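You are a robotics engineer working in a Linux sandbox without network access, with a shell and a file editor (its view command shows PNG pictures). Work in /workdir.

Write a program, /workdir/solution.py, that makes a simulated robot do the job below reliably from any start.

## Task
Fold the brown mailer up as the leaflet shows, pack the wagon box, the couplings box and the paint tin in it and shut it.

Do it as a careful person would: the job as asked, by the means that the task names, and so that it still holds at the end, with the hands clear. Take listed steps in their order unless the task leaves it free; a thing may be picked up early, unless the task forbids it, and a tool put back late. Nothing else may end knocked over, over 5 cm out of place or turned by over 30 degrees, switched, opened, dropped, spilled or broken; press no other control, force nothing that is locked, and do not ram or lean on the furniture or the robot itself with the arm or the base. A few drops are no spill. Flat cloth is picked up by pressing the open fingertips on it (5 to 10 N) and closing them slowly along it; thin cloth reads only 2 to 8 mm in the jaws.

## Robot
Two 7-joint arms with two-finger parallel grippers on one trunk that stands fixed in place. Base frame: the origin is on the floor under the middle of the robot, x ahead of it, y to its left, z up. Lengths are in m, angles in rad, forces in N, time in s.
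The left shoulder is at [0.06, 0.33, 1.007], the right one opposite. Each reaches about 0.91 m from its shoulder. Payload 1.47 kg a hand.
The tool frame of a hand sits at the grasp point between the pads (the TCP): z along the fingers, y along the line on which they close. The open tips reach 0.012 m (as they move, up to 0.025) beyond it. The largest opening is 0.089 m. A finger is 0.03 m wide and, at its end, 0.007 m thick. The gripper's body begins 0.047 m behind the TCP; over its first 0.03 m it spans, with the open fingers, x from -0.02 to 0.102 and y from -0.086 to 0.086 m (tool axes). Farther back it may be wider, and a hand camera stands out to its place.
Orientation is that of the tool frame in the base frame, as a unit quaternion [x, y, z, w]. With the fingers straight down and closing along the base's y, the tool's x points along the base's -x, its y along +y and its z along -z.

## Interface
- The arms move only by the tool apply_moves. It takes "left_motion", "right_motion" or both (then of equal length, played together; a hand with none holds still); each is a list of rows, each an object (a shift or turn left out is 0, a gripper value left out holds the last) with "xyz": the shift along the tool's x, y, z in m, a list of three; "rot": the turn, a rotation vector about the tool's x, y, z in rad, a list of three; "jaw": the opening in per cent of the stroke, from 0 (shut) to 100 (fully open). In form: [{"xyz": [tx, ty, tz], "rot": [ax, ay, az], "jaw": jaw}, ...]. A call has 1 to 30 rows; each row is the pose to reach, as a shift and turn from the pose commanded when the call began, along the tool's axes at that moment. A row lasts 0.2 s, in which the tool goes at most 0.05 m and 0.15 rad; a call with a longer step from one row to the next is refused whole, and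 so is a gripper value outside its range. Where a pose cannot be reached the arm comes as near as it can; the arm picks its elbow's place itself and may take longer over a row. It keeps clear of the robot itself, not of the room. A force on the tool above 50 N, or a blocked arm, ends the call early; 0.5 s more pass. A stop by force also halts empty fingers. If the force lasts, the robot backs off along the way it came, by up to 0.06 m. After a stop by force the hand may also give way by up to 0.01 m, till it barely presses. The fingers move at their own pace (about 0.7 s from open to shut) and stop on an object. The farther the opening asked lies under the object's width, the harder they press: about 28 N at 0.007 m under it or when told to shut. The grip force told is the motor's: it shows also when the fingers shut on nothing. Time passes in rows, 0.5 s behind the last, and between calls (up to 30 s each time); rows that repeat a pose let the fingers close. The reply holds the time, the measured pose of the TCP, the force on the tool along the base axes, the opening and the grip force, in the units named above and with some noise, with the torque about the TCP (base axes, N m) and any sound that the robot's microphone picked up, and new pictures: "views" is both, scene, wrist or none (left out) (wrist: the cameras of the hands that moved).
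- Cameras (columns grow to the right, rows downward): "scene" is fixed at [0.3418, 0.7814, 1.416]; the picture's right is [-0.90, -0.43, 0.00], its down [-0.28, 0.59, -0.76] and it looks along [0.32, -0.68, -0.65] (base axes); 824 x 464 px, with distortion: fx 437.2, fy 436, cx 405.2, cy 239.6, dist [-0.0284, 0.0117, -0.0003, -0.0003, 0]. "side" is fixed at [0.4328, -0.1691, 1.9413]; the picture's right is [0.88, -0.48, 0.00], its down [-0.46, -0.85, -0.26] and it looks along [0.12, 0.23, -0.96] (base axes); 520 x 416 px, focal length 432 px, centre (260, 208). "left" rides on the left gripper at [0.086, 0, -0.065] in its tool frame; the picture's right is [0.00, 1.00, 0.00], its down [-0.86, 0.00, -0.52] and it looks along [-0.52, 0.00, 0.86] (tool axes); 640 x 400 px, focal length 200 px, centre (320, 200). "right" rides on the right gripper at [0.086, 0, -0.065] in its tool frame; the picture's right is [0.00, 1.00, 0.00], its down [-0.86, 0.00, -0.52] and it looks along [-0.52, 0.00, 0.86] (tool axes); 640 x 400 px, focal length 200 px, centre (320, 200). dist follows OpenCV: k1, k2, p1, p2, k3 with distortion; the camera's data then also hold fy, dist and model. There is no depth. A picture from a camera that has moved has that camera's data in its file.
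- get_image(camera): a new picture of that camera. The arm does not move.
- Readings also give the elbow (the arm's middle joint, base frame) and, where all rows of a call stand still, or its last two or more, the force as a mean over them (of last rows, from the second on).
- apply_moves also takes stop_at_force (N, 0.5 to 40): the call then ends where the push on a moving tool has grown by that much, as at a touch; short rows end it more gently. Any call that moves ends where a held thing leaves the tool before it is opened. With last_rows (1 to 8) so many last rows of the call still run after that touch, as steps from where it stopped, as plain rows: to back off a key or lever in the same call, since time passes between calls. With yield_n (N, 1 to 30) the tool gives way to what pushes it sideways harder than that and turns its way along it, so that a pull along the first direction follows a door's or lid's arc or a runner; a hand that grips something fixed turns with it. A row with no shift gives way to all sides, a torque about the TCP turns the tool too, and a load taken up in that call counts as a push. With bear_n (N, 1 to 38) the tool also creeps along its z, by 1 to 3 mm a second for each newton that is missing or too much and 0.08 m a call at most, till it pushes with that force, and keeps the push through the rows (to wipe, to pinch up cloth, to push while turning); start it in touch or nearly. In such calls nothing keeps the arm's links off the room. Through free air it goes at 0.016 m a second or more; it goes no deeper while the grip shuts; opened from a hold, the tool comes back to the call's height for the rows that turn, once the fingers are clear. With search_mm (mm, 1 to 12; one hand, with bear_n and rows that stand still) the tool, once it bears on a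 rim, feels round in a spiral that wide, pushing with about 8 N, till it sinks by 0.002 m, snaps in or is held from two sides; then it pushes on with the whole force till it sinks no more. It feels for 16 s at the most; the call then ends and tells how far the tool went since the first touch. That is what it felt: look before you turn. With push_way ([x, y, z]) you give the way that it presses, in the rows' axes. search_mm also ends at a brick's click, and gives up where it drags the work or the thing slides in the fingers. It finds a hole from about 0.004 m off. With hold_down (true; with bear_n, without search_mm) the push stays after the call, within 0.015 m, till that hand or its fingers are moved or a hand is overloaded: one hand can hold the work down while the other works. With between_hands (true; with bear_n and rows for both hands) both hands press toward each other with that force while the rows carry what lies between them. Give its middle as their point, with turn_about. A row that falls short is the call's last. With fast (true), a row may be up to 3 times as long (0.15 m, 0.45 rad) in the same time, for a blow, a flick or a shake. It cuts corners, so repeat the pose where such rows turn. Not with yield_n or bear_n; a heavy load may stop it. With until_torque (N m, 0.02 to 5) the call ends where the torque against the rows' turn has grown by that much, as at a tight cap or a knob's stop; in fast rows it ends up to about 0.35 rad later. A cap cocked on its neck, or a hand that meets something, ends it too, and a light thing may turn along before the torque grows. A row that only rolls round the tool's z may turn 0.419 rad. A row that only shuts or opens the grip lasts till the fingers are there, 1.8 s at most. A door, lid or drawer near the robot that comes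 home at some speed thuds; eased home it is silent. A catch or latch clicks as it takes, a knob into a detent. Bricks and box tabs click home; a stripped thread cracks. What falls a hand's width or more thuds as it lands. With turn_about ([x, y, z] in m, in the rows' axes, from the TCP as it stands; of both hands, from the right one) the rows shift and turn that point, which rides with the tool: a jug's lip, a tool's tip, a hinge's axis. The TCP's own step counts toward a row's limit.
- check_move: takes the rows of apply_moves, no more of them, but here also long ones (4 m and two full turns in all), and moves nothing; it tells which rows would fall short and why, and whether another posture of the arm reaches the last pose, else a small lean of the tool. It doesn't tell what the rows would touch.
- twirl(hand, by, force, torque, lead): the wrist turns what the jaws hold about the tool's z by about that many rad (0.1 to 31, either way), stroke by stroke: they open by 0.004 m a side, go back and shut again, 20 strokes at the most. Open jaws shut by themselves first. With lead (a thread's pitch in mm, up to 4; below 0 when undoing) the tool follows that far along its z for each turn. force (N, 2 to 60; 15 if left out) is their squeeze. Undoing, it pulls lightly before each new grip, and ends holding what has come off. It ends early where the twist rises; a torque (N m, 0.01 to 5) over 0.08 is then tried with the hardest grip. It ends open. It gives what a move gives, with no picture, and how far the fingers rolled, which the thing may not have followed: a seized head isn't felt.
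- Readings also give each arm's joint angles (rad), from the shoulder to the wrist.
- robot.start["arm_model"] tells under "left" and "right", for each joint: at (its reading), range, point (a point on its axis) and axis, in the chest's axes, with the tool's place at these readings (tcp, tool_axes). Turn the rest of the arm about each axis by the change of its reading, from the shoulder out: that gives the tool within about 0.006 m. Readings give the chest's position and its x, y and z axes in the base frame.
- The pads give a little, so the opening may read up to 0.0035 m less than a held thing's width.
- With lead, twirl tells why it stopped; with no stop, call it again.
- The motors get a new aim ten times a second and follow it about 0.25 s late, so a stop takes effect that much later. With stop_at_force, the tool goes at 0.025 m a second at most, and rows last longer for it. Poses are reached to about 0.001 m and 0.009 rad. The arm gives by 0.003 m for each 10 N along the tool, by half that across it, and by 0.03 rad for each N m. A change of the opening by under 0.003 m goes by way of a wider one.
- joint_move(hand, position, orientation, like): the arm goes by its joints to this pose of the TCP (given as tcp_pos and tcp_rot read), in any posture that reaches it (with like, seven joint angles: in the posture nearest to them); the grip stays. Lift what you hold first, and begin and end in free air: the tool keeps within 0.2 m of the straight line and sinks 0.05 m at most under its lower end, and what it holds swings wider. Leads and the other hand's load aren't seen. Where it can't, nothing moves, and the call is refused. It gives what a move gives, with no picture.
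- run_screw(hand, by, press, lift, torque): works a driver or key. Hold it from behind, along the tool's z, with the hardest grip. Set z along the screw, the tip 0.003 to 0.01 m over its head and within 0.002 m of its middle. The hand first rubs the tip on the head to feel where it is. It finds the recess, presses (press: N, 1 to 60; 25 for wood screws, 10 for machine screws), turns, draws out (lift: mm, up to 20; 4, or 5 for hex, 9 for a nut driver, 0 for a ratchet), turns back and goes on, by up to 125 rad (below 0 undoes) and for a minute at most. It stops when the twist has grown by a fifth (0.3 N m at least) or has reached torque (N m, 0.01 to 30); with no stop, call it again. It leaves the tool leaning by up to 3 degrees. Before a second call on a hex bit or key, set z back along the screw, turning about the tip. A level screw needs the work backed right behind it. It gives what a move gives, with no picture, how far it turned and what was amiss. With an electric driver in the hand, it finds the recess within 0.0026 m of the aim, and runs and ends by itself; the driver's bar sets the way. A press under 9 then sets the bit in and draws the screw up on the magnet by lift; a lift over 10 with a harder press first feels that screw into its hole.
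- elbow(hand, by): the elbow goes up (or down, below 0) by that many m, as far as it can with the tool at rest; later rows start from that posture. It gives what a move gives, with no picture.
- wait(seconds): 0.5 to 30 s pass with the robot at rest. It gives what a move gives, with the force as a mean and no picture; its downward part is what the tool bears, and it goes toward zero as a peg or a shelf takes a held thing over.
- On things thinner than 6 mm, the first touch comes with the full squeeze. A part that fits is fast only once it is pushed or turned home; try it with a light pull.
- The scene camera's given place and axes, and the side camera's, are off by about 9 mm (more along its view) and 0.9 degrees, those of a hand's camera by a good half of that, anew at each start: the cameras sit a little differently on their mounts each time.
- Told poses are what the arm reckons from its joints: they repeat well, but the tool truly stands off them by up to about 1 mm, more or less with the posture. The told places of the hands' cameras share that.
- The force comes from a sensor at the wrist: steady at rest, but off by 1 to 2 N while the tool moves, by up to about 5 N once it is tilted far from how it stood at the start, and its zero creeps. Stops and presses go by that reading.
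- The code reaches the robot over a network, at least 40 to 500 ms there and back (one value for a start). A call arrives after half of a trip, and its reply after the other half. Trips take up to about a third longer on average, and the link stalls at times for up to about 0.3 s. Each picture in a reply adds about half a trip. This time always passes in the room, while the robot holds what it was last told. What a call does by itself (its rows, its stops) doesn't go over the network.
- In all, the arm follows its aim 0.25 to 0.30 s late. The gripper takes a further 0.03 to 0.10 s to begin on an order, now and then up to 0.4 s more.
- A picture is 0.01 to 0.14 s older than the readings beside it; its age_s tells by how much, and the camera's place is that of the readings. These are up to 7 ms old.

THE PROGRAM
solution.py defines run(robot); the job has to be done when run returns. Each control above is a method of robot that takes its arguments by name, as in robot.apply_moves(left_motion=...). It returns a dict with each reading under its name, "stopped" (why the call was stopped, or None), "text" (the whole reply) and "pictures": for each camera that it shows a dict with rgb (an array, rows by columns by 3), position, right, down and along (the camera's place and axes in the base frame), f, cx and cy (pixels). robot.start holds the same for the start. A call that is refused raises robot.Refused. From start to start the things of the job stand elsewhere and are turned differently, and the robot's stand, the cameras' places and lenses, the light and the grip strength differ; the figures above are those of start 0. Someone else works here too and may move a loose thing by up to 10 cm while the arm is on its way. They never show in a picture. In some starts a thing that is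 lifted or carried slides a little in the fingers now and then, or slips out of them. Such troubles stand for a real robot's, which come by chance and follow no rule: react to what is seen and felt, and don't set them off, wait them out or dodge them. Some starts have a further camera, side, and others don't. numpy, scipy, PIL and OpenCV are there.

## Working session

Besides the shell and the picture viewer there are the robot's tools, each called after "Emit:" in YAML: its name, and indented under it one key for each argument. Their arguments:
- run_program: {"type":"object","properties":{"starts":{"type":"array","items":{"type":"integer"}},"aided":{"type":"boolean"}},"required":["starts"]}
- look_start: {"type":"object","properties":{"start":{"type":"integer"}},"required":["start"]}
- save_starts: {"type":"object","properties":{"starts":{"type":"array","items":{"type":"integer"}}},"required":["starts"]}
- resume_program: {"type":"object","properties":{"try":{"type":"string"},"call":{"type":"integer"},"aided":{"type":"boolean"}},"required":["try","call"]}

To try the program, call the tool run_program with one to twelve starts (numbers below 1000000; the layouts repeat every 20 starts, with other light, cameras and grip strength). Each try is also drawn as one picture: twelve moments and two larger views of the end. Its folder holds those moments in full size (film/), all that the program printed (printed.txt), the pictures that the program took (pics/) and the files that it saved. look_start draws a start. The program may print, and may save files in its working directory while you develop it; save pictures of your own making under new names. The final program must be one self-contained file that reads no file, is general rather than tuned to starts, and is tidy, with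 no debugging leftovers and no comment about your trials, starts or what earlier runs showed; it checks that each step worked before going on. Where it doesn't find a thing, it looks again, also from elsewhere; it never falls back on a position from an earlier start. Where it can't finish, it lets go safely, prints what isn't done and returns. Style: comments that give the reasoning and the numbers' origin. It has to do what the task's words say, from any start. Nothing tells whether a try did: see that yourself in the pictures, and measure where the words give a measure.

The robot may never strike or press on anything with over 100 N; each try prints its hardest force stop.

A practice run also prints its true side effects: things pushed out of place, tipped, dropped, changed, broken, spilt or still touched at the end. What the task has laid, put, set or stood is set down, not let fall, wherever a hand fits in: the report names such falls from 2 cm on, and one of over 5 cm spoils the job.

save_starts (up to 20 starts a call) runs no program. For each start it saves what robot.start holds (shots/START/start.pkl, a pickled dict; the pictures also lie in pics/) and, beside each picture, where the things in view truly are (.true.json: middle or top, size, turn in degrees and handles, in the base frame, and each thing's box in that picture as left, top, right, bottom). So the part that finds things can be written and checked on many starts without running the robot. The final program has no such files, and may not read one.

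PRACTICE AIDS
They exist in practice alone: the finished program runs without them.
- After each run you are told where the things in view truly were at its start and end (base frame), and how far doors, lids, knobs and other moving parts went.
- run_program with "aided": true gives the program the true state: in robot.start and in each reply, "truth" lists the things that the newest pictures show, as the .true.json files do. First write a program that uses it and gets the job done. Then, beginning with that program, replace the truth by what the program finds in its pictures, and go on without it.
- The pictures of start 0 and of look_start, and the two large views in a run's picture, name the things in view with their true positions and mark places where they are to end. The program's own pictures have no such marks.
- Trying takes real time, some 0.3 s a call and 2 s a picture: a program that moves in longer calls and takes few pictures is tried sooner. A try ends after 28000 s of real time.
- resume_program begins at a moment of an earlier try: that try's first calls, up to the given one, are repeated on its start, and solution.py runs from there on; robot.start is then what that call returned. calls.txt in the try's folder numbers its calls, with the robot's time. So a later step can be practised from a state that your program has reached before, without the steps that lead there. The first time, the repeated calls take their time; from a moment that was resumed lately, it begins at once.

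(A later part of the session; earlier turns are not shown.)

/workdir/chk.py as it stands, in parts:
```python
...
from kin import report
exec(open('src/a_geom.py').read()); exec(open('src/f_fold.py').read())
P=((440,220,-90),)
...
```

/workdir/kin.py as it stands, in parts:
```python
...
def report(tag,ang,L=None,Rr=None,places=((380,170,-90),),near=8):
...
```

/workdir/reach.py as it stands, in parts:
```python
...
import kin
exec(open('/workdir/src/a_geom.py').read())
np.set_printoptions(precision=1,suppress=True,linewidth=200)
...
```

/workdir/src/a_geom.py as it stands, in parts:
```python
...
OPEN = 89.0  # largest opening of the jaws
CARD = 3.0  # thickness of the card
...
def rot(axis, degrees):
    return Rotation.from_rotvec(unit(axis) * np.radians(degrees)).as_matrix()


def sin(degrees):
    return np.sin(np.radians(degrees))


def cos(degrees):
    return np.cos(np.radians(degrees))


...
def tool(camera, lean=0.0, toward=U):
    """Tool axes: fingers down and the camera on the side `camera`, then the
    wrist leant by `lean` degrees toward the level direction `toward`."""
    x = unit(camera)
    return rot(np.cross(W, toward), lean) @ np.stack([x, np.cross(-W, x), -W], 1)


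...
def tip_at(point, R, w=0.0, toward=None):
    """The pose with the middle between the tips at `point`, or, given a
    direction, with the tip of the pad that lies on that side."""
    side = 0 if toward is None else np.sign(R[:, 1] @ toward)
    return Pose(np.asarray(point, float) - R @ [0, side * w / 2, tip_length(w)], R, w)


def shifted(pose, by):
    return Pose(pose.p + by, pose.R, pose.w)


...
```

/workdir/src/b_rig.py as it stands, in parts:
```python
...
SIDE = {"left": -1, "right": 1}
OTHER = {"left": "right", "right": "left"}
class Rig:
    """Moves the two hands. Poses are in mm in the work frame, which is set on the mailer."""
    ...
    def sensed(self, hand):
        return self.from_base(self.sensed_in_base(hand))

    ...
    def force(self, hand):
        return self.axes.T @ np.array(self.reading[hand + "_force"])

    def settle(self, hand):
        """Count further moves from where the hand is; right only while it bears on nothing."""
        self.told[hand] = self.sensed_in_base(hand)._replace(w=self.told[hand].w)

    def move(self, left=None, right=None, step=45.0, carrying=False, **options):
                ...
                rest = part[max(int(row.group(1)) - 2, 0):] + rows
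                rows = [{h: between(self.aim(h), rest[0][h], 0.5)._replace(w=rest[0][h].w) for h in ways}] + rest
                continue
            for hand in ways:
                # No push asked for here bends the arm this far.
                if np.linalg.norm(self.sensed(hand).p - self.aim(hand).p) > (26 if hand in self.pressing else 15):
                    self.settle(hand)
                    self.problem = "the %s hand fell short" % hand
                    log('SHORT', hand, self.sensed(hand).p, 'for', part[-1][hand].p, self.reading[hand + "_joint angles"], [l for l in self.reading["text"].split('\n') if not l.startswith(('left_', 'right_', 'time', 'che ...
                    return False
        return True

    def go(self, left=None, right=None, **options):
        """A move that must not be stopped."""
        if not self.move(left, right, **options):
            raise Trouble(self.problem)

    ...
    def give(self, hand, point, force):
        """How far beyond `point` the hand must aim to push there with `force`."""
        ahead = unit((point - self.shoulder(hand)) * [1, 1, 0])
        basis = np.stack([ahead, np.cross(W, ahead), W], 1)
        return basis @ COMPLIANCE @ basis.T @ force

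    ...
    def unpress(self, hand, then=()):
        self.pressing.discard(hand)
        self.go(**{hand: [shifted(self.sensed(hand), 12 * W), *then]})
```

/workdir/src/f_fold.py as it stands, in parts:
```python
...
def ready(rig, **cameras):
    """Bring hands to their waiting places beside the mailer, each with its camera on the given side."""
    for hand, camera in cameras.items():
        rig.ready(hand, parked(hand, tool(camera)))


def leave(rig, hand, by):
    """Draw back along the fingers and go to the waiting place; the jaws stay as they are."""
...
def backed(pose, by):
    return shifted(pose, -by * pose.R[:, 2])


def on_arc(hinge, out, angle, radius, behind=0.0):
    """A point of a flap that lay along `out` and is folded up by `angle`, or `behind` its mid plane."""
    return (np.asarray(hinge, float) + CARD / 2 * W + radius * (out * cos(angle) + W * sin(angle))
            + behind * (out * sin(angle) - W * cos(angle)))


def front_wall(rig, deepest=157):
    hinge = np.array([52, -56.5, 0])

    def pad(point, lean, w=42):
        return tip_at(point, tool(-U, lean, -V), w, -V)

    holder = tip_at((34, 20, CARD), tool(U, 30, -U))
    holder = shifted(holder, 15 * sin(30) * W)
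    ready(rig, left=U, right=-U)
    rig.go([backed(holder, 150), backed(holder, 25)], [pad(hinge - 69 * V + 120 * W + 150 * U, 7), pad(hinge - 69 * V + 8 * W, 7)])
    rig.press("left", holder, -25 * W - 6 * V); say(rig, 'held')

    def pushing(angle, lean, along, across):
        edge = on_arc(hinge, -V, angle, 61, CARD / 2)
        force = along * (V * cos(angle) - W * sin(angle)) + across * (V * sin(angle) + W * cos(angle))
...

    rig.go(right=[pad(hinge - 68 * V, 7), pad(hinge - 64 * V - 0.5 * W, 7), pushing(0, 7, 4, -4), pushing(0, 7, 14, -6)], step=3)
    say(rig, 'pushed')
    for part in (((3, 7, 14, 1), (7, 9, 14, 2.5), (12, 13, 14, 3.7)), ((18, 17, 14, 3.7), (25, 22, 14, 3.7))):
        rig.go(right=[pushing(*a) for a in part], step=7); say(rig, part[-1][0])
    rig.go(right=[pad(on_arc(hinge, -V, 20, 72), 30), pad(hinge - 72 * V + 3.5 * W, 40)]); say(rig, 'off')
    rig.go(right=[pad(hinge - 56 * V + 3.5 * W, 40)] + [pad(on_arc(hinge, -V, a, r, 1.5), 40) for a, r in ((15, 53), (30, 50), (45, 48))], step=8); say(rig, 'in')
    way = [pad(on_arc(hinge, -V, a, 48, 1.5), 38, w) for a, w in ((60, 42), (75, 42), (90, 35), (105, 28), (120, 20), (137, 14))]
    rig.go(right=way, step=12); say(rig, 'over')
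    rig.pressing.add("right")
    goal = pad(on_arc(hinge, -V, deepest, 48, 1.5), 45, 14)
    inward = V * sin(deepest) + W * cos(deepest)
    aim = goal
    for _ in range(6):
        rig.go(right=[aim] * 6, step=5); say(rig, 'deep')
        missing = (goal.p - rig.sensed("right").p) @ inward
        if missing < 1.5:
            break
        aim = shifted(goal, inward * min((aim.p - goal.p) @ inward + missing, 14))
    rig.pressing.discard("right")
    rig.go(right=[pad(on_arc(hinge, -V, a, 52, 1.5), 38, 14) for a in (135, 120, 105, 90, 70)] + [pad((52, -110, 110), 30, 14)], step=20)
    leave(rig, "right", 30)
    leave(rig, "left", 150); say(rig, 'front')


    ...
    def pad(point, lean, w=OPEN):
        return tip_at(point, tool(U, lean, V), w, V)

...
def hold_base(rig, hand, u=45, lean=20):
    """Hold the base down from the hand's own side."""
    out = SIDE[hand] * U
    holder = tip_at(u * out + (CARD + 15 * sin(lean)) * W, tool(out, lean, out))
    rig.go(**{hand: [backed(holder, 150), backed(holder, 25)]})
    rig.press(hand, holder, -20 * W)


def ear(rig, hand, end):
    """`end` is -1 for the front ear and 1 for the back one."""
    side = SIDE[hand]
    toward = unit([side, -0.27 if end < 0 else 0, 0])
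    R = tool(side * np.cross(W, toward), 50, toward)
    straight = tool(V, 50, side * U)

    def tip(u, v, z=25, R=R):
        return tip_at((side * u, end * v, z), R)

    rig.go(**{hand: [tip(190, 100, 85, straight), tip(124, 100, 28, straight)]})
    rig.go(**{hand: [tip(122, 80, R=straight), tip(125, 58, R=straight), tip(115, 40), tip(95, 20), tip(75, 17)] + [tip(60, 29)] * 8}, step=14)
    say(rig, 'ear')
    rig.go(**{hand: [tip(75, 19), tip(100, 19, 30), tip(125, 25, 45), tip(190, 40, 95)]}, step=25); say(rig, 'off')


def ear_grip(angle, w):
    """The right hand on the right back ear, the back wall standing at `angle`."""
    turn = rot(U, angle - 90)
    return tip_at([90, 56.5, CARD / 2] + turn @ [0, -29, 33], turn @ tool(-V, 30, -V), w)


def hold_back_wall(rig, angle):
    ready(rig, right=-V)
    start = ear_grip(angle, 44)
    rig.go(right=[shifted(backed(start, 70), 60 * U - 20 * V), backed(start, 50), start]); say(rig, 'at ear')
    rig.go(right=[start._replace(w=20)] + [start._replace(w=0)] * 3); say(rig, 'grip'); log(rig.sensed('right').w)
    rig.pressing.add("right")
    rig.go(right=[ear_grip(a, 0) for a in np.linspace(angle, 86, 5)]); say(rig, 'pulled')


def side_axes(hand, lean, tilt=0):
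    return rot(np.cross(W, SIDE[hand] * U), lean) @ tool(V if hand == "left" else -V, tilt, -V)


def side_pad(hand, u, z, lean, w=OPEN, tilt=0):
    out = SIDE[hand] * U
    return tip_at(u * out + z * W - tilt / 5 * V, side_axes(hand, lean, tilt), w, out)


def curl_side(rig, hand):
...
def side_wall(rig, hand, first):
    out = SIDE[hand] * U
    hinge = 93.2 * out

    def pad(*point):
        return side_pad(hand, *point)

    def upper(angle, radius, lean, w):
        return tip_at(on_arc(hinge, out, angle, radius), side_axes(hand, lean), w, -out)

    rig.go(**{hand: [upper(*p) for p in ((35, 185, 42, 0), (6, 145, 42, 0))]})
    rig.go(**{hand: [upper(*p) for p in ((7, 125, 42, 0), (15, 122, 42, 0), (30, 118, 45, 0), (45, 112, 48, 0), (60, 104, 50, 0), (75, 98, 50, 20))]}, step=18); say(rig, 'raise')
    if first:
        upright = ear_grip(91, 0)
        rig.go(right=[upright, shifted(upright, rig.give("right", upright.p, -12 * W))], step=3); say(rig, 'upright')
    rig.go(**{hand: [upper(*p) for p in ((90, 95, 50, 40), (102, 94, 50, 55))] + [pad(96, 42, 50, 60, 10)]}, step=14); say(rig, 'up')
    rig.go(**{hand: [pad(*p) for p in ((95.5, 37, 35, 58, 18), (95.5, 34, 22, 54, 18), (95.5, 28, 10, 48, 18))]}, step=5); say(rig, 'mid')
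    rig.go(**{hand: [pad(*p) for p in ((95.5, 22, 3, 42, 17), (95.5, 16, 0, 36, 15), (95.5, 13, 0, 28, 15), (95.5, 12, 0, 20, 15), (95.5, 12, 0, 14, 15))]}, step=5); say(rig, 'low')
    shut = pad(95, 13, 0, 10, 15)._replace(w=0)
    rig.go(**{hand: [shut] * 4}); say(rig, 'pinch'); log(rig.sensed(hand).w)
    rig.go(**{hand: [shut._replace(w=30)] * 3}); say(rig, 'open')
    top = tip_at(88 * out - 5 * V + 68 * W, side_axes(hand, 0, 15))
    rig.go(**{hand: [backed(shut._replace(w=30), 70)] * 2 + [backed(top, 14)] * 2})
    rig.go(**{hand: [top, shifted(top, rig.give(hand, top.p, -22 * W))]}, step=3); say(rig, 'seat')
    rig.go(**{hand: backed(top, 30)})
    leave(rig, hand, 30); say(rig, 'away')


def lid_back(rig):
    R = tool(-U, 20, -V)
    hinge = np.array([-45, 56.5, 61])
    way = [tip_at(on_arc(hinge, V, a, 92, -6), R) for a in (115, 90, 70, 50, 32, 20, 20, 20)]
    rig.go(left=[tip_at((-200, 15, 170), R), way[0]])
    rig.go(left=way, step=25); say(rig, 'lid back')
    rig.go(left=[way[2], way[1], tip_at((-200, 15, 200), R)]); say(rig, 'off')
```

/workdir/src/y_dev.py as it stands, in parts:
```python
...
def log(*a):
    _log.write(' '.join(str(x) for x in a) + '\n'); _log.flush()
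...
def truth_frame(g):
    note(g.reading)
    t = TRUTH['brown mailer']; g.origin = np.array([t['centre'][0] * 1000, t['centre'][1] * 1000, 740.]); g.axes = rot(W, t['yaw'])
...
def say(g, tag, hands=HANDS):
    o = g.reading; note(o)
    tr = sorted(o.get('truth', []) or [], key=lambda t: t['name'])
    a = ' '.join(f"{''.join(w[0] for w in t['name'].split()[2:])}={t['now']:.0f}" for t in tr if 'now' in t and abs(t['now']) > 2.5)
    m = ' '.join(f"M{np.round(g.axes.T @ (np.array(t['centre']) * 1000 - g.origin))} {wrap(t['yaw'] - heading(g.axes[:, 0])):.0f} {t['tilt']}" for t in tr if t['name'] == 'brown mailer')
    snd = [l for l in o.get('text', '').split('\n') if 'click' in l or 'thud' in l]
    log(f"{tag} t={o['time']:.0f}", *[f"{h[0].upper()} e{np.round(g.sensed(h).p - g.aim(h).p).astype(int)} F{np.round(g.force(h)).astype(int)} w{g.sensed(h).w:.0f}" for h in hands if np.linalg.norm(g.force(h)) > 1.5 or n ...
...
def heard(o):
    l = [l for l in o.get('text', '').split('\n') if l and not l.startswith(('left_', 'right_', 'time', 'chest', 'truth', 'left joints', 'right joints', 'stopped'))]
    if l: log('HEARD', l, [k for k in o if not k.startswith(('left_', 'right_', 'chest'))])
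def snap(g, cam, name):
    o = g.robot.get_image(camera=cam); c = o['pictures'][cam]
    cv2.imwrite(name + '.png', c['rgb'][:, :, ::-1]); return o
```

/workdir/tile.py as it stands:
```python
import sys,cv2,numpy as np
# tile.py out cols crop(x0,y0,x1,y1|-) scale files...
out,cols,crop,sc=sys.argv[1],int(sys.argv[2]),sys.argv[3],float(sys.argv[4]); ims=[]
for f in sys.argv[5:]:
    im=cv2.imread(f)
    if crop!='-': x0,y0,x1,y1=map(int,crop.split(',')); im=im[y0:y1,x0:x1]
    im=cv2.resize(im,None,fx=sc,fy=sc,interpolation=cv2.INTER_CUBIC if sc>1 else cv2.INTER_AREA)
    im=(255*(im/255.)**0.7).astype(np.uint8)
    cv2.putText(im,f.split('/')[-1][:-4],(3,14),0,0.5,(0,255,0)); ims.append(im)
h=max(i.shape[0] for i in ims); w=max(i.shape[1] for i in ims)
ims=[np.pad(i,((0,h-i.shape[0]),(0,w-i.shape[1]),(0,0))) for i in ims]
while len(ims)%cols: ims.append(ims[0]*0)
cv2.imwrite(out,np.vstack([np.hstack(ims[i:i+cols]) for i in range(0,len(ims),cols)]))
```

```bash
cd /workdir
python3 - <<'E'
s=open('src/f_fold.py').read()
a=s.index("    rig.go(right=way, step=12); say(rig, 'over')"); b=s.index('    leave(rig, "right", 30)\n    leave(rig, "left", 150); say(rig, \'front\')')
s=s[:a]+'''    rig.go(right=way + way[-1:] * 2, step=12); say(rig, 'over')
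    rig.go(right=[pad(on_arc(hinge, -V, a, 52, 1.5), 35, 14) for a in (120, 105, 90, 70)] + [pad((52, -110, 110), 30, 14)], step=20)
'''+s[b:]
s=s.replace("def front_wall(rig, deepest=157):","def front_wall(rig):").replace("holder = tip_at((34, 20, CARD)","holder = tip_at((34, 18, CARD)")
s=s.replace('''[tip(190, 100, 85, straight), tip(124, 100, 28, straight)]''','''[tip(190, 95, 85, straight), tip(124, 94, 28, straight)]''')
a=s.index("def hold_back_wall"); b=s.index("def side_axes")
s=s[:a]+'''def lid_back(rig, angle):
    ready(rig, left=-U, right=-V)
    start = ear_grip(angle, 44)
    rig.go(right=[shifted(backed(start, 70), 60 * U - 20 * V), backed(start, 50), start]); say(rig, 'at ear')
    rig.go(right=[start._replace(w=0)] * 2); say(rig, 'grip'); log(rig.sensed('right').w)
    rig.pressing.add("right")
    pull = [ear_grip(a, 0) for a in np.linspace(angle, 90, 5)]
    rig.go(right=pull + [shifted(pull[-1], rig.give("right", pull[-1].p, -10 * W))], step=6); say(rig, 'pulled')
    R = tool(-U, 20, -V)
    hinge = np.array([-45, 56.5, 61])
    way = [tip_at(on_arc(hinge, V, a, 92, -6), R) for a in (115, 90, 70, 50, 32, 20, 20)]
    rig.go(left=[tip_at((-200, 15, 170), R), way[0]])
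    rig.go(left=way, step=25); say(rig, 'lid back')
    rig.go(left=[way[2], way[1], tip_at((-200, 15, 200), R)]); say(rig, 'off')
    rig.go(right=pull[:0:-1], step=6)
    rig.pressing.discard("right")
    rig.go(right=[pull[1]._replace(w=44)] * 2)
    leave(rig, "right", 70); say(rig, 'released')


def on_ears(rig, hand, w, z):
    out = SIDE[hand] * U
    return tip_at(96 * out + 3 * V + z * W, tool(out), w)


'''+s[b:]
s=s[:s.index("def lid_back(rig):")]
s=s.replace('''    rig.go(**{hand: [upper(*p) for p in ((35, 185, 42, 0), (6, 145, 42, 0))]})
    rig.go(**{hand: [upper(*p) for p in ((7, 125, 42, 0),''','''    holder = OTHER[hand]
    if first:
        rig.unpress(holder, [tip_at(-50 * out + 85 * W, tool(-out, 15, -out)), on_ears(rig, holder, OPEN, 90), on_ears(rig, holder, OPEN, 72)])
        rig.settle(holder)
        rig.pressing.add(holder)
        rig.go(**{holder: on_ears(rig, holder, OPEN, 60)}, step=4); say(rig, 'on ears')
    rig.go(**{hand: [upper(*p) for p in ((25, 170, 42, 0), (2, 143, 42, 0))]})
    rig.go(**{hand: [upper(*p) for p in ((3, 124, 42, 0),''')
s=s.replace('''        upright = ear_grip(91, 0)
        rig.go(right=[upright, shifted(upright, rig.give("right", upright.p, -12 * W))], step=3); say(rig, 'upright')
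''','''        for w, z in ((80, 56.5), (70, 53), (60, 50)):
            rig.go(**{holder: on_ears(rig, holder, w, z)}); say(rig, 'upright')
''')
s=s.replace('''    def pad(*point):
        return side_pad(hand, *point)
''','''    def pad(u, z, lean, w, tilt):
        return side_pad(hand, u, z, lean, w, tilt if hand == "left" else tilt / 3)
''')
open('src/f_fold.py','w').write(s)
E
cat > exp.py <<'E'
@guarded
def run(g):
    g=rig=Rig(g); g.reading['truth']=snap(g,'scene','b')['truth']; truth_frame(g)
    lid_back(g,65)
    ready(g,left=-U,right=-V); g.reading['truth']=snap(g,'scene','c')['truth']; truth_frame(g); say(g,'== lid')
    hold_base(g,'left',30,15); curl_side(g,'right'); side_wall(g,'right',True)
    leave(g,'left',100); g.reading['truth']=snap(g,'scene','d')['truth']; say(g,'== right side')
E
./mk
```

```text
built
15:23:30
```

Emit:
resume_program:
  try: "035_start7"
  call: 55
  aided: true

```text
start 7: the program ran to its end; ended at 163 s after 7 calls; force stops 0; side effects: mailer right back ear is still touched; mailer flap is still touched; picture: runs/043_start7/film.png
truly, at the start (base frame, m): brown mailer middle [0.361, 0.179, 0.741], turned -74.0 degrees; wagon box middle [0.565, -0.185, 0.761], turned 157.0 degrees; brown mailer inside top [0.365, 0.18, 0.743], turned -74.0 degrees; couplings box middle [0.592, -0.109, 0.756], turned 146.0 degrees; paint tin middle [0.643, -0.051, 0.761], turned 153.0 degrees; brown mailer back wall middle [0.445, 0.203, 0.741], turned to -0.0 degrees (shut 90.0, open 0.0); brown mailer left back ear middle [0.412, 0.313, 0.741], turned to 0.0 degrees (shut 90.0, open 0.0); brown mailer lid middle [0.527, 0.226, 0.741], turned to -0.0 degrees (shut 90.0, open 0.0); brown mailer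 left outer wall middle [0.327, 0.298, 0.741], turned to -0.0 degrees (shut 90.0, open 0.0); brown mailer right back ear middle [0.475, 0.092, 0.741], turned to 0.0 degrees (shut 90.0, open 0.0); brown mailer right inner wall middle [0.413, -0.005, 0.741], turned to 0.0 degrees (shut 90.0, open 0.0); brown mailer front wall middle [0.278, 0.155, 0.741], turned to 0.0 degrees (shut 90.0, open 0.0); brown mailer left lid wing middle [0.499, 0.327, 0.741], turned to 0.0 degrees (shut 90.0, open 0.0); brown mailer right outer wall middle [0.395, 0.059, 0.741], turned to -0.0 degrees (shut 90.0, open 0.0); goods board middle [0.599, -0.118, 0.743], turned 153.0 degrees; brown mailer left wall top middle [0.318, 0.331, 0.741], turned to 0.0 degrees (shut 90.0, open 0.0)
truly, at the end (base frame, m): brown mailer middle [0.442, 0.214, 0.748], turned -91.0 degrees; wagon box middle [0.565, -0.185, 0.761], turned 157.0 degrees; brown mailer inside top [0.446, 0.214, 0.749], turned -91.0 degrees; couplings box middle [0.592, -0.109, 0.756], turned 146.0 degrees; paint tin middle [0.643, -0.051, 0.761], turned 153.0 degrees; brown mailer right back ear middle [0.472, 0.122, 0.771], turned to 90.3 degrees (shut 90.0, open 0.0); brown mailer right front ear middle [0.398, 0.119, 0.777], turned to 80.8 degrees (shut 90.0, open 0.0); brown mailer right outer wall middle [0.44, 0.091, 0.742], turned to 4.9 degrees (shut 90.0, open 0.0); brown mailer right lid wing middle [0.489, 0.101, 0.856], turned to 0.0 degrees (shut 90.0, open 0.0); brown mailer left lid wing middle [0.492, 0.309, 0.871], turned to -0.0 degrees (shut 90.0, open 0.0); brown mailer tuck flap middle [0.478, 0.2, 0.943], turned to 1.2 degrees (shut 90.0, open 0.0); brown mailer right wall top middle [0.44, 0.057,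 0.742], turned to 1.0 degrees (shut 90.0, open 0.0); brown mailer lid middle [0.49, 0.205, 0.863], turned to 8.5 degrees (shut 90.0, open 0.0); brown mailer back wall middle [0.499, 0.211, 0.778], turned to 90.1 degrees (shut 90.0, open 0.0); brown mailer right inner wall middle [0.439, 0.023, 0.743], turned to -0.0 degrees (shut 90.0, open 0.0); brown mailer front wall middle [0.375, 0.213, 0.776], turned to 70.3 degrees (shut 90.0, open 0.0)
truly, parts that move: brown mailer back wall turns from 90 (shut) to 0 (open) degrees: -0 at the start, -0 to 90.1 on the way, 90.1 at the end; brown mailer left back ear turns from 90 (shut) to 0 (open) degrees: 0 at the start, 0 to 80.3 on the way, 80.2 at the end; brown mailer lid turns from 90 (shut) to 0 (open) degrees: -0 at the start, -0 to 10.3 on the way, 8.5 at the end; brown mailer left outer wall turns from 90 (shut) to 0 (open) degrees: -0 at the start, -0 to -0 on the way, 0 at the end; brown mailer right back ear turns from 90 (shut) to 0 (open) degrees: 0 at the start, 0 to 90.3 on the way, 90.3 at the end; brown mailer right inner wall turns from 90 (shut) to 0 (open) degrees: 0 at the start, 0 to 0 on the way, -0 at the end; brown mailer front wall turns from 90 (shut) to 0 (open) degrees: 0 at the start, 0 to 70.3 on the way, 70.3 at the end; brown mailer left lid wing turns from 90 (shut) to 0 (open) degrees: 0 at the start, 0 to 0 on the way, -0 at the end
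```

```bash
cd /workdir && ./lg | cut -c1-220
```

```text
runs/043_start7
at ear t=156 | bw=65 fw=70 lbe=80 l=10 rbe=79 rfe=81 M[0 0 1] 0 0
grip t=158 | bw=64 fw=70 lbe=80 l=10 rbe=90 rfe=81 M[1 1 2] 0 0
3.3
pulled t=160 R e[-2 2 6] F[1 0 7] w3 | bw=90 fw=70 lbe=80 l=10 rbe=87 rfe=81 M[-2 5 2] -3 0
SHORT left [-50.1 8.2 181] for [-45 3.9 166.2] [0.002, -0.45, 0.18, 2.751, 0.068, 0.452, 1.724] ["left joints allow a turn about the tool's z of: [5.585, -2.094]", "right joints allow a turn about the tool's z of: [5.76,
TROUBLE the left hand fell short ['lid_back:356', 'go:181']
15:24:54
```

```bash
cd /workdir && grep SHORT runs/043_start7/log.txt | cut -c200-900; ls runs/043_start7/film; python3 tile.py pics/t.png 2 - 1 runs/043_start7/film/$(ls runs/043_start7/film | tail -4 | head -1) runs/043_start7/film/$(ls runs/043_start7/film | tail -1)
```

```text
about the tool's z of: [5.76, -1.571]"]
00_145s.png
01_145s.png
02_148s.png
03_148s.png
04_148s.png
05_148s.png
06_156s.png
07_156s.png
08_156s.png
09_156s.png
10_163s.png
11_163s.png
```

View /workdir/pics/t.png

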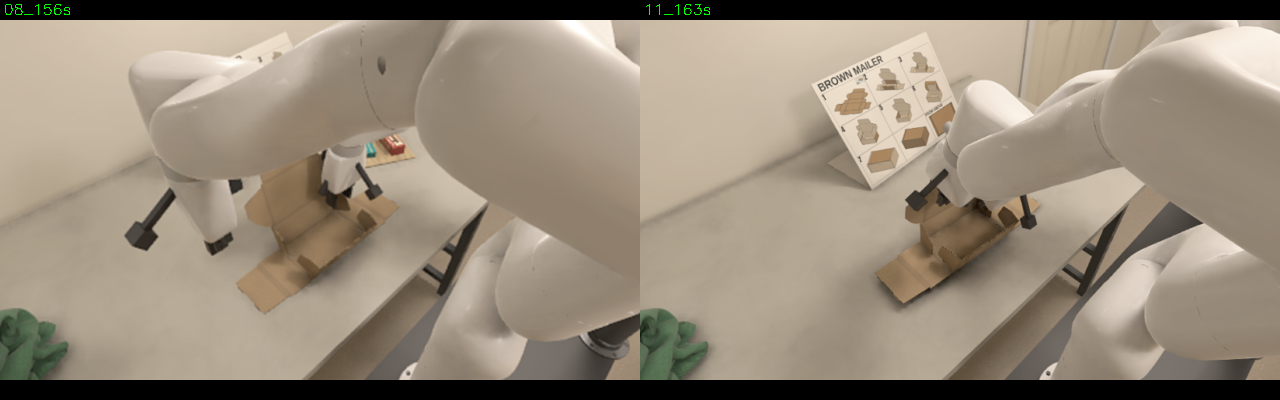

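```bash
cd /workdir && python3 - <<'E'
s=open('src/f_fold.py').read()
s=s.replace('''    R = tool(-U, 20, -V)
    hinge = np.array([-45, 56.5, 61])''','''    R = rot(V, -30) @ tool(-U, 20, -V)
    hinge = np.array([-55, 56.5, 61])''')
s=s.replace("for a in (115, 90, 70, 50, 32, 20, 20)]","for a in (130, 110, 90, 70, 50, 32, 20, 20)]").replace("rig.go(left=[tip_at((-200, 15, 170), R), way[0]])","rig.go(left=[tip_at((-200, -25, 160), R), way[0]]); say(rig, 'before')")
s=s.replace("rig.go(left=[way[2], way[1], tip_at((-200, 15, 200), R)])","rig.go(left=[way[3], way[2], way[1], tip_at((-200, 0, 200), R)])")
open('src/f_fold.py','w').write(s)
s=open('src/b_rig.py').read()
a=s.index("log('SHORT'"); b=s.index("\n",a)
s=s[:a]+"log('SHORT', hand, self.sensed(hand).p, 'for', part[-1][hand].p, self.reading[hand + '_joint angles'], self.force('left'), self.force('right'))"+s[b:]
open('src/b_rig.py','w').write(s)
s=open('src/y_dev.py').read()
s=s.replace("'stopped'))]","'stopped', 'stops so'))]").replace("log('HEARD', l, [k for k in o if not k.startswith(('left_', 'right_', 'chest'))])","log('HEARD', l)")
open('src/y_dev.py','w').write(s)
E
./mk
```

```text
built
15:25:25
```

Emit:
resume_program:
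  try: "035_start7"
  call: 55
  aided: true

```text
start 7: the program ran to its end; ended at 241 s after 43 calls; force stops 0; side effects: none; picture: runs/044_start7/film.png
truly, at the start (base frame, m): brown mailer middle [0.361, 0.179, 0.741], turned -74.0 degrees; wagon box middle [0.565, -0.185, 0.761], turned 157.0 degrees; brown mailer inside top [0.365, 0.18, 0.743], turned -74.0 degrees; couplings box middle [0.592, -0.109, 0.756], turned 146.0 degrees; paint tin middle [0.643, -0.051, 0.761], turned 153.0 degrees; brown mailer back wall middle [0.445, 0.203, 0.741], turned to -0.0 degrees (shut 90.0, open 0.0); brown mailer left back ear middle [0.412, 0.313, 0.741], turned to 0.0 degrees (shut 90.0, open 0.0); brown mailer lid middle [0.527, 0.226, 0.741], turned to -0.0 degrees (shut 90.0, open 0.0); brown mailer left outer wall middle [0.327, 0.298, 0.741], turned to -0.0 degrees (shut 90.0, open 0.0); brown mailer right back ear middle [0.475, 0.092, 0.741], turned to 0.0 degrees (shut 90.0, open 0.0); brown mailer right inner wall middle [0.413, -0.005, 0.741], turned to 0.0 degrees (shut 90.0, open 0.0); brown mailer front wall middle [0.278, 0.155, 0.741], turned to 0.0 degrees (shut 90.0, open 0.0); brown mailer left lid wing middle [0.499, 0.327, 0.741], turned to 0.0 degrees (shut 90.0, open 0.0); brown mailer right outer wall middle [0.395, 0.059, 0.741], turned to -0.0 degrees (shut 90.0, open 0.0); goods board middle [0.599, -0.118, 0.743], turned 153.0 degrees; brown mailer left wall top middle [0.318, 0.331, 0.741], turned to 0.0 degrees (shut 90.0, open 0.0)
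truly, at the end (base frame, m): brown mailer middle [0.496, 0.237, 0.741], turned -121.0 degrees; wagon box middle [0.565, -0.185, 0.761], turned 157.0 degrees; brown mailer inside top [0.5, 0.235, 0.743], turned -121.0 degrees; couplings box middle [0.592, -0.109, 0.756], turned 146.0 degrees; paint tin middle [0.643, -0.051, 0.761], turned 153.0 degrees; brown mailer right wall top middle [0.427, 0.124, 0.792], turned to 34.0 degrees (shut 90.0, open 0.0); brown mailer right inner wall middle [0.441, 0.146, 0.809], turned to 67.1 degrees (shut 90.0, open 0.0); brown mailer right lid wing middle [0.523, 0.099, 0.852], turned to -0.0 degrees (shut 90.0, open 0.0); brown mailer left lid wing middle [0.632, 0.277, 0.852], turned to -1.5 degrees (shut 90.0, open 0.0); brown mailer left inner wall middle [0.595, 0.401, 0.743], turned to 0.0 degrees (shut 90.0, open 0.0); brown mailer right outer wall middle [0.438, 0.141, 0.765], turned to 50.0 degrees (shut 90.0, open 0.0); brown mailer left wall top middle [0.578, 0.372, 0.742], turned to 0.0 degrees (shut 90.0, open 0.0); brown mailer right front ear middle [0.413, 0.178, 0.776], turned to 81.0 degrees (shut 90.0, open 0.0); brown mailer left front ear middle [0.511, 0.34, 0.776], turned to 77.7 degrees (shut 90.0, open 0.0); brown mailer right back ear middle [0.485, 0.134, 0.777], turned to 79.5 degrees (shut 90.0, open 0.0); brown mailer left back ear middle [0.586, 0.298, 0.777], turned to 70.0 degrees (shut 90.0, open 0.0)
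truly, parts that move: brown mailer back wall turns from 90 (shut) to 0 (open) degrees: -0 at the start, -0 to 90.1 on the way, 79.7 at the end; brown mailer left back ear turns from 90 (shut) to 0 (open) degrees: 0 at the start, 0 to 80.3 on the way, 70 at the end; brown mailer lid turns from 90 (shut) to 0 (open) degrees: -0 at the start, -0.4 to 10.3 on the way, -0.4 at the end; brown mailer left outer wall turns from 90 (shut) to 0 (open) degrees: -0 at the start, -0 to 2.7 on the way, 0.9 at the end; brown mailer right back ear turns from 90 (shut) to 0 (open) degrees: 0 at the start, 0 to 91.8 on the way, 79.5 at the end; brown mailer right inner wall turns from 90 (shut) to 0 (open) degrees: 0 at the start, 0 to 120 on the way, 67.1 at the end; brown mailer front wall turns from 90 (shut) to 0 (open) degrees: 0 at the start, 0 to 90.2 on the way, 88.1 at the end; brown mailer left lid wing turns from 90 (shut) to 0 (open) degrees: 0 at the start, -2 to 0 on the way, -1.5 at the end
```

```bash
cd /workdir && ./lg | cut -c1-220
```

```text
runs/044_start7
at ear t=156 | bw=65 fw=70 lbe=80 l=10 rbe=79 rfe=81 M[0 0 1] 0 0
grip t=158 | bw=64 fw=70 lbe=80 l=10 rbe=90 rfe=81 M[1 1 2] 0 0
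3.3
pulled t=160 R e[-2 2 6] F[0 0 6] w3 | bw=90 fw=70 lbe=80 l=10 rbe=87 rfe=81 M[-2 5 2] -3 0
before t=163 R e[-2 2 6] F[0 1 6] w3 | bw=90 lfe=85 l=10 rbe=87 rfe=81 M[-2 5 2] -3 0
lid back t=167 R e[-1 2 6] F[1 0 7] w3 | lbe=80 lfe=85 l=7 rbe=54 rfe=81 M[-14 64 2] -36 0
off t=169 R e[-1 2 6] F[1 0 6] w3 | bw=90 fw=70 lbe=80 l=7 rbe=54 rfe=81 M[-15 64 2] -36 0
released t=176 | fw=70 lbe=80 lfe=85 rbe=62 M[-22 61 1] -31 0
== lid t=179 | fw=70 lfe=85 rbe=62 rfe=81 M[0 0 1] 0 0
pushed t=193 L e[-3 5 11] F[0 0 18] w0 R e[6 1 2] F[15 0 14] w89 | bw=70 fw=70 lbe=80 lfe=85 rbe=63 rfe=81 M[0 0 1] 0 0
curl t=199 L e[-4 5 11] F[-2 0 17] w0 R e[1 1 -1] F[1 1 2] w89 | bw=68 fw=70 lbe=80 lfe=85 rbe=68 rfe=81 riw=16 row=48 rwt=41 M[-1 -1 1] 0 0
off t=201 L e[-4 5 11] F[-2 -1 18] w0 | bw=68 fw=70 lbe=80 lfe=85 l=7 rfe=81 riw=5 row=20 rwt=18 M[-1 -1 1] 0 0
on ears t=205 L e[-1 1 4] F[0 1 6] w89 | bw=66 fw=71 lbe=79 lfe=84 riw=5 row=20 rwt=18 M[0 -1 1] 0 0
raise t=211 L e[-1 1 4] F[0 1 6] w89 R e[0 1 -1] F[1 1 1] w20 | lbe=78 lfe=84 rbe=73 rfe=81 riw=13 row=56 rwt=37 M[0 -1 1] 0 0
upright t=212 L e[-1 3 6] F[0 1 8] w80 | lbe=78 lfe=84 rbe=76 rfe=81 riw=13 row=56 rwt=37 M[0 -1 1] 0 0
upright t=213 L e[-1 4 7] F[0 1 10] w70 | lbe=78 lfe=83 rbe=78 rfe=82 riw=13 row=56 rwt=37 M[0 -1 1] 0 0
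upright t=215 L e[-2 4 8] F[0 1 11] w60 | lbe=77 lfe=82 rbe=80 rfe=86 riw=13 row=56 rwt=37 M[0 -1 1] 0 0
up t=217 L e[-2 3 7] F[-1 1 10] w60 R e[0 1 -1] F[1 0 2] w60 | lbe=77 lfe=83 rbe=92 rfe=90 riw=15 row=90 rwt=43 M[0 -1 1] 0 0
mid t=220 L e[-1 3 6] F[-1 0 9] w60 R e[1 1 -1] F[-1 0 2] w48 | fw=90 lbe=77 lfe=83 rbe=89 rfe=89 riw=62 row=88 rwt=69 M[0 -1 1] 0 0
RESUME stopped in row 7 (left hand): the held thing left the tool
low t=225 L e[-2 2 5] F[0 0 8] w61 R e[0 0 -2] F[2 1 0] w13 | fw=88 lbe=76 lfe=86 rbe=90 rfe=90 riw=118 row=90 rwt=59 M[0 0 2] -1 0
pinch t=226 L e[-2 2 5] F[-1 -1 8] w61 R e[0 0 -2] F[-1 3 0] w10 | fw=88 lbe=77 lfe=86 rbe=90 rfe=90 riw=120 row=90 rwt=60 M[0 0 3] -1 1
9.6
open t=228 L e[-1 2 5] F[0 0 8] w61 | fw=88 lbe=77 lfe=85 rbe=89 rfe=90 riw=112 row=90 rwt=55 M[0 1 1] 0 0
seat t=233 L e[-1 2 4] F[1 0 6] w61 R e[-6 0 12] F[-1 -1 17] w0 | lbe=70 lfe=77 rbe=83 rfe=86 riw=81 row=61 rwt=34 M[6 1 1] 0 0
away t=237 L e[-1 2 4] F[0 0 6] w61 | bw=80 fw=88 lbe=69 lfe=77 rfe=85 M[6 1 2] 0 0
== right side t=240 | lbe=70 lfe=78 rbe=80 rfe=81 riw=67 row=50 rwt=34 M[6 1 1] 0 0
15:28:53
```

```bash
cd /workdir && cat > chk.py <<'E'
import sys,kin
from kin import report
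exec(open('src/a_geom.py').read()); exec(open('src/f_fold.py').read())
P=((440,220,-90),)
E=dict(fw=70,l=10,lfe=85,rfe=82,lbe=80,rbe=90,bw=90)
hinge = np.array([5, 56.5, 61])
for lean in (12,):
  R = rot(V,-28)@tool(-U, lean, -V)
  for a in (125,100,70,30): report(('lid',a),dict(E,l=min(10,a-90)),tip_at(on_arc(hinge, V, a, 145, -6), R),ear_grip(90,3),P)
report('ears',dict(E,l=-20,fw=90),on_ears(0,'left',60,50),side_pad('right',95.5,28,10,48,6),P)
E
python3 chk.py
```

```text
('lid', 125)
    L: [j7 1.2 j6 0.8 j5 0.7 j4 2.7]
    R: f+/rbe 0 f-/rbe 0 cam/fw 1 cam/rfe 3 [j7 -1.4 j6 0.5 j5 -0.9 j4 1.9]
    hands 31 f-/body
('lid', 100)
    L: f+/tf 0 f-/tf 3 [j7 1.3 j6 0.8 j5 0.7 j4 2.5]
    R: f+/rbe 0 f-/rbe 0 cam/fw 1 cam/rfe 3 [j7 -1.4 j6 0.5 j5 -0.9 j4 1.9]
    hands 54 f-/box
('lid', 70)
    L: f+/tf 0 f-/tf 2 [j7 1.3 j6 0.8 j5 0.7 j4 2.3]
    R: f+/rbe 0 f-/rbe 0 cam/fw 1 cam/rfe 3 [j7 -1.4 j6 0.5 j5 -0.9 j4 1.9]
    hands 99 /
('lid', 30)
    L: f+/tf 0 f-/tf 0 [j7 1.2 j6 0.7 j5 0.7 j4 2.0]
    R: f+/rbe 0 f-/rbe 0 cam/fw 1 cam/rfe 3 [j7 -1.4 j6 0.5 j5 -0.9 j4 1.9]
    hands 99 /Traceback (most recent call last):
  File "/workdir/chk.py", line 10, in <module>
    report('ears',dict(E,l=-20,fw=90),on_ears(0,'left',60,50),side_pad('right',95.5,28,10,48,6),P)
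                                      ~~~~~~~^^^^^^^^^^^^^^^^
  File "<string>", line 143, in on_ears
NameError: name 'SIDE' is not defined
```

```bash
cd /workdir && sed -i "s#^exec(open('src/a_geom.py').read()); #exec(open('src/a_geom.py').read()); exec(open('src/b_rig.py').read()); #" chk.py && python3 - <<'E'
s=open('src/f_fold.py').read()
s=s.replace("turn @ tool(-V, 30, -V), w)","turn @ tool(-V, 25, -V), w)")
s=s.replace('''    R = rot(V, -30) @ tool(-U, 20, -V)
    hinge = np.array([-55, 56.5, 61])''','''    R = rot(V, -28) @ tool(-U, 12, -V)
    hinge = np.array([5, 56.5, 61])''')
s=s.replace("a, 92, -6), R) for a in (130, 110, 90, 70, 50, 32, 20, 20)]","a, 145, -6), R) for a in (115, 100, 85, 70, 55, 40, 30, 30)]").replace("tip_at((-200, -25, 160), R), way[0]]","tip_at((-200, -25, 215), R), way[0]]")
s=s.replace("rig.go(left=[way[3], way[2], way[1], tip_at((-200, 0, 200), R)])","rig.go(left=[way[4], way[2], way[1], tip_at((-200, 0, 220), R)])")
s=s.replace("pull[-1].p, -10 * W)","pull[-1].p, -24 * W)")
open('src/f_fold.py','w').write(s)
E
./mk
```

```text
built
15:30:13
```

Emit:
resume_program:
  try: "035_start7"
  call: 55
  aided: true

```text
start 7: the program ran to its end; ended at 238 s after 40 calls; force stops 0; side effects: mailer left front ear is still touched; mailer left back ear is still touched; mailer right side is still touched; mailer right inner is still touched; mailer left dust is still touched; picture: runs/045_start7/film.png
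truly, at the start (base frame, m): brown mailer middle [0.361, 0.179, 0.741], turned -74.0 degrees; wagon box middle [0.565, -0.185, 0.761], turned 157.0 degrees; brown mailer inside top [0.365, 0.18, 0.743], turned -74.0 degrees; couplings box middle [0.592, -0.109, 0.756], turned 146.0 degrees; paint tin middle [0.643, -0.051, 0.761], turned 153.0 degrees; brown mailer back wall middle [0.445, 0.203, 0.741], turned to -0.0 degrees (shut 90.0, open 0.0); brown mailer left back ear middle [0.412, 0.313, 0.741], turned to 0.0 degrees (shut 90.0, open 0.0); brown mailer lid middle [0.527, 0.226, 0.741], turned to -0.0 degrees (shut 90.0, open 0.0); brown mailer left outer wall middle [0.327, 0.298, 0.741], turned to -0.0 degrees (shut 90.0, open 0.0); brown mailer right back ear middle [0.475, 0.092, 0.741], turned to 0.0 degrees (shut 90.0, open 0.0); brown mailer right inner wall middle [0.413, -0.005, 0.741], turned to 0.0 degrees (shut 90.0, open 0.0); brown mailer front wall middle [0.278, 0.155, 0.741], turned to 0.0 degrees (shut 90.0, open 0.0); brown mailer left lid wing middle [0.499, 0.327, 0.741], turned to 0.0 degrees (shut 90.0, open 0.0); brown mailer right outer wall middle [0.395, 0.059, 0.741], turned to -0.0 degrees (shut 90.0, open 0.0); goods board middle [0.599, -0.118, 0.743], turned 153.0 degrees; brown mailer left wall top middle [0.318, 0.331, 0.741], turned to 0.0 degrees (shut 90.0, open 0.0)
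truly, at the end (base frame, m): brown mailer middle [0.533, 0.23, 0.759], turned -143.0 degrees; wagon box middle [0.565, -0.185, 0.761], turned 157.0 degrees; brown mailer inside top [0.535, 0.227, 0.76], turned -143.0 degrees; couplings box middle [0.592, -0.109, 0.756], turned 146.0 degrees; paint tin middle [0.643, -0.051, 0.761], turned 153.0 degrees; brown mailer right wall top middle [0.471, 0.183, 0.839], turned to 29.1 degrees (shut 90.0, open 0.0); brown mailer right inner wall middle [0.477, 0.189, 0.812], turned to 127.5 degrees (shut 90.0, open 0.0); brown mailer left back ear middle [0.638, 0.262, 0.772], turned to 69.3 degrees (shut 90.0, open 0.0); brown mailer right outer wall middle [0.464, 0.179, 0.807], turned to 90.4 degrees (shut 90.0, open 0.0); brown mailer left front ear middle [0.593, 0.316, 0.77], turned to 76.1 degrees (shut 90.0, open 0.0); brown mailer right front ear middle [0.447, 0.205, 0.804], turned to 90.0 degrees (shut 90.0, open 0.0); brown mailer right back ear middle [0.489, 0.151, 0.808], turned to 89.9 degrees (shut 90.0, open 0.0); brown mailer left outer wall middle [0.63, 0.304, 0.741], turned to 10.8 degrees (shut 90.0, open 0.0); brown mailer left lid wing middle [0.679, 0.242, 0.852], turned to -0.2 degrees (shut 90.0, open 0.0); brown mailer left wall top middle [0.657, 0.324, 0.741], turned to 0.1 degrees (shut 90.0, open 0.0); brown mailer right lid wing middle [0.516, 0.118, 0.891], turned to -0.8 degrees (shut 90.0, open 0.0)
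truly, parts that move: brown mailer back wall turns from 90 (shut) to 0 (open) degrees: -0 at the start, -0 to 91.1 on the way, 63 at the end; brown mailer left back ear turns from 90 (shut) to 0 (open) degrees: 0 at the start, 0 to 80.3 on the way, 69.3 at the end; brown mailer lid turns from 90 (shut) to 0 (open) degrees: -0 at the start, -5.8 to 10.3 on the way, -1.6 at the end; brown mailer left outer wall turns from 90 (shut) to 0 (open) degrees: -0 at the start, -0 to 10.8 on the way, 10.8 at the end; brown mailer right back ear turns from 90 (shut) to 0 (open) degrees: 0 at the start, 0 to 90.1 on the way, 89.9 at the end; brown mailer right inner wall turns from 90 (shut) to 0 (open) degrees: 0 at the start, 0 to 127.5 on the way, 127.5 at the end; brown mailer front wall turns from 90 (shut) to 0 (open) degrees: 0 at the start, 0 to 90.9 on the way, 90.8 at the end; brown mailer left lid wing turns from 90 (shut) to 0 (open) degrees: 0 at the start, -0.2 to 0 on the way, -0.2 at the end
```

```bash
cd /workdir && ./lg | cut -c1-220
```

```text
runs/045_start7
at ear t=156 R e[0 2 1] F[0 0 1] w44 | bw=65 fw=70 lbe=80 l=10 rbe=79 rfe=81 M[0 0 1] 0 0
grip t=158 | bw=64 fw=70 lbe=80 l=10 rbe=89 rfe=81 M[0 2 2] -1 0
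3.3
pulled t=161 R e[-4 4 12] F[0 0 14] w3 | bw=91 fw=70 lbe=80 l=10 rbe=87 rfe=81 M[-1 5 3] -3 1
before t=164 R e[-4 4 12] F[0 0 14] w3 | bw=91 fw=70 l=10 rbe=87 rfe=81 M[-1 5 3] -3 1
lid back t=168 R e[-2 5 12] F[2 1 14] w3 | bw=90 lbe=80 lfe=85 l=-6 rbe=34 rfe=81 M[-3 102 3] -57 1
off t=172 L e[2 0 1] F[0 0 0] w0 R e[-2 5 11] F[2 0 14] w3 | bw=90 fw=70 lbe=80 lfe=85 rbe=34 rfe=81 M[-3 102 3] -57 1
released t=180 | fw=70 lfe=85 rbe=56 rfe=81 M[-12 107 2] -51 0
== lid t=183 | fw=70 lfe=85 rbe=56 rfe=81 M[0 0 2] 0 0
pushed t=197 L e[-4 5 13] F[0 0 18] w0 R e[6 0 2] F[15 2 14] w89 | bw=69 fw=70 lbe=80 lfe=85 rbe=57 rfe=81 M[-1 1 1] 0 0
curl t=203 L e[-5 5 13] F[-1 0 17] w0 | bw=63 fw=70 lbe=80 lfe=85 rbe=77 rfe=81 riw=9 row=67 rwt=11 M[-3 1 1] 0 0
off t=205 L e[-5 5 13] F[-1 0 17] w0 | bw=63 fw=70 lbe=80 lfe=85 rfe=81 riw=3 row=30 rwt=4 M[-3 1 1] 0 0
on ears t=209 L e[-1 1 4] F[-1 0 5] w89 | bw=63 fw=70 lbe=79 lfe=84 riw=3 row=30 rwt=4 M[-2 0 1] 0 0
raise t=215 L e[-1 1 4] F[0 0 5] w89 | lbe=79 lfe=84 rbe=80 rfe=82 riw=6 row=71 rwt=9 M[-2 0 2] 0 0
upright t=216 L e[-2 2 6] F[0 0 7] w80 | lbe=78 lfe=83 rbe=82 rfe=84 riw=6 row=71 rwt=9 M[-2 0 2] 0 0
upright t=218 L e[-1 2 6] F[-1 1 7] w70 | lbe=79 lfe=84 rbe=84 rfe=86 riw=6 row=71 rwt=9 M[-2 0 2] 0 0
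upright t=219 L e[-2 3 7] F[0 1 8] w60 | lbe=78 lfe=83 rbe=85 rfe=88 riw=6 row=71 rwt=9 M[-2 0 2] 0 0
up t=222 L e[-1 2 6] F[-1 1 7] w60 R e[1 1 -1] F[2 0 1] w60 | lbe=79 lfe=84 rbe=90 rfe=90 riw=12 row=90 rwt=45 M[-3 0 1] 0 0
mid t=225 L e[-1 2 6] F[0 0 7] w60 R e[0 1 -1] F[0 1 2] w48 | fw=91 lbe=79 lfe=85 rbe=89 rfe=89 riw=66 row=89 rwt=66 M[-3 0 1] 0 0
low t=227 L e[-1 2 5] F[1 0 7] w60 R e[-2 2 0] F[-4 1 2] w14 | fw=91 lbe=79 lfe=84 rbe=90 rfe=90 riw=104 row=90 rwt=71 M[-1 0 1] 0 0
pinch t=229 L e[-1 2 5] F[1 0 7] w60 R e[-1 2 -1] F[-3 0 2] w9 | fw=91 lbe=78 lfe=83 rbe=90 rfe=90 riw=111 row=90 rwt=69 M[-1 0 1] 0 0
9.2
open t=231 L e[-1 2 5] F[0 0 6] w60 | fw=91 lbe=78 lfe=83 rbe=89 rfe=90 riw=104 row=89 rwt=66 M[-1 0 2] 0 0
seat t=236 L e[0 2 5] F[0 1 6] w60 R e[-3 -1 8] F[-2 -1 9] w9 | lbe=77 lfe=83 rbe=90 rfe=90 riw=124 row=90 rwt=41 M[-1 1 1] 0 0
HEARD ['right hand out of reach, approached as far as the arm can: row 2 (row 2: the arm would meet the other arm; short by 0.026 m and 0.0 rad)']
SHORT right [87.8 -18.6 122.5] for [260 -26.3 243.5] [1.091, 0.866, -0.164, 1.077, -0.133, 1.293, -1.222] [-1.5 -0.4 3.7] [0.5 0.6 -0.3]
TROUBLE the right hand fell short ['side_wall:421', 'leave:242', 'go:181']
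15:33:50
```

```bash
cd /workdir && python3 - <<'E'
s=open('src/f_fold.py').read()
a=s.index("    R = rot(V, -28)"); b=s.index("    rig.go(right=pull[:0:-1], step=6)")
s=s[:a]+'''
    def tuck(lid, direction, w):
        crease = on_arc([-20, 56.5, 61], V, lid, 109.6)
        return tip_at(crease + 22 * (V * cos(direction) + W * sin(direction)), tool(-U, 90 - direction, V), w)

    start = tuck(97, 97, 60)
    rig.go(left=[shifted(backed(start, 50), -120 * U), backed(start, 50), start]); say(rig, 'before')
    rig.go(left=[tuck(97, 97, 0)] * 2)
    rig.go(left=[tuck(*p, 0) for p in ((80, 88), (65, 80), (50, 80), (35, 80), (35, 80))], step=20); say(rig, 'lid back')
    rig.go(left=[tuck(*p, 0) for p in ((50, 80), (63, 80))] + [tuck(63, 80, 60)] * 2, step=20); say(rig, 'off')
    leave(rig, "left", 50)
'''+s[b:]
s=s.replace("pull[-1].p, -24 * W)","pull[-1].p, -8 * W)")
open('src/f_fold.py','w').write(s)
E
./mk
```

```text
built
15:36:38
```

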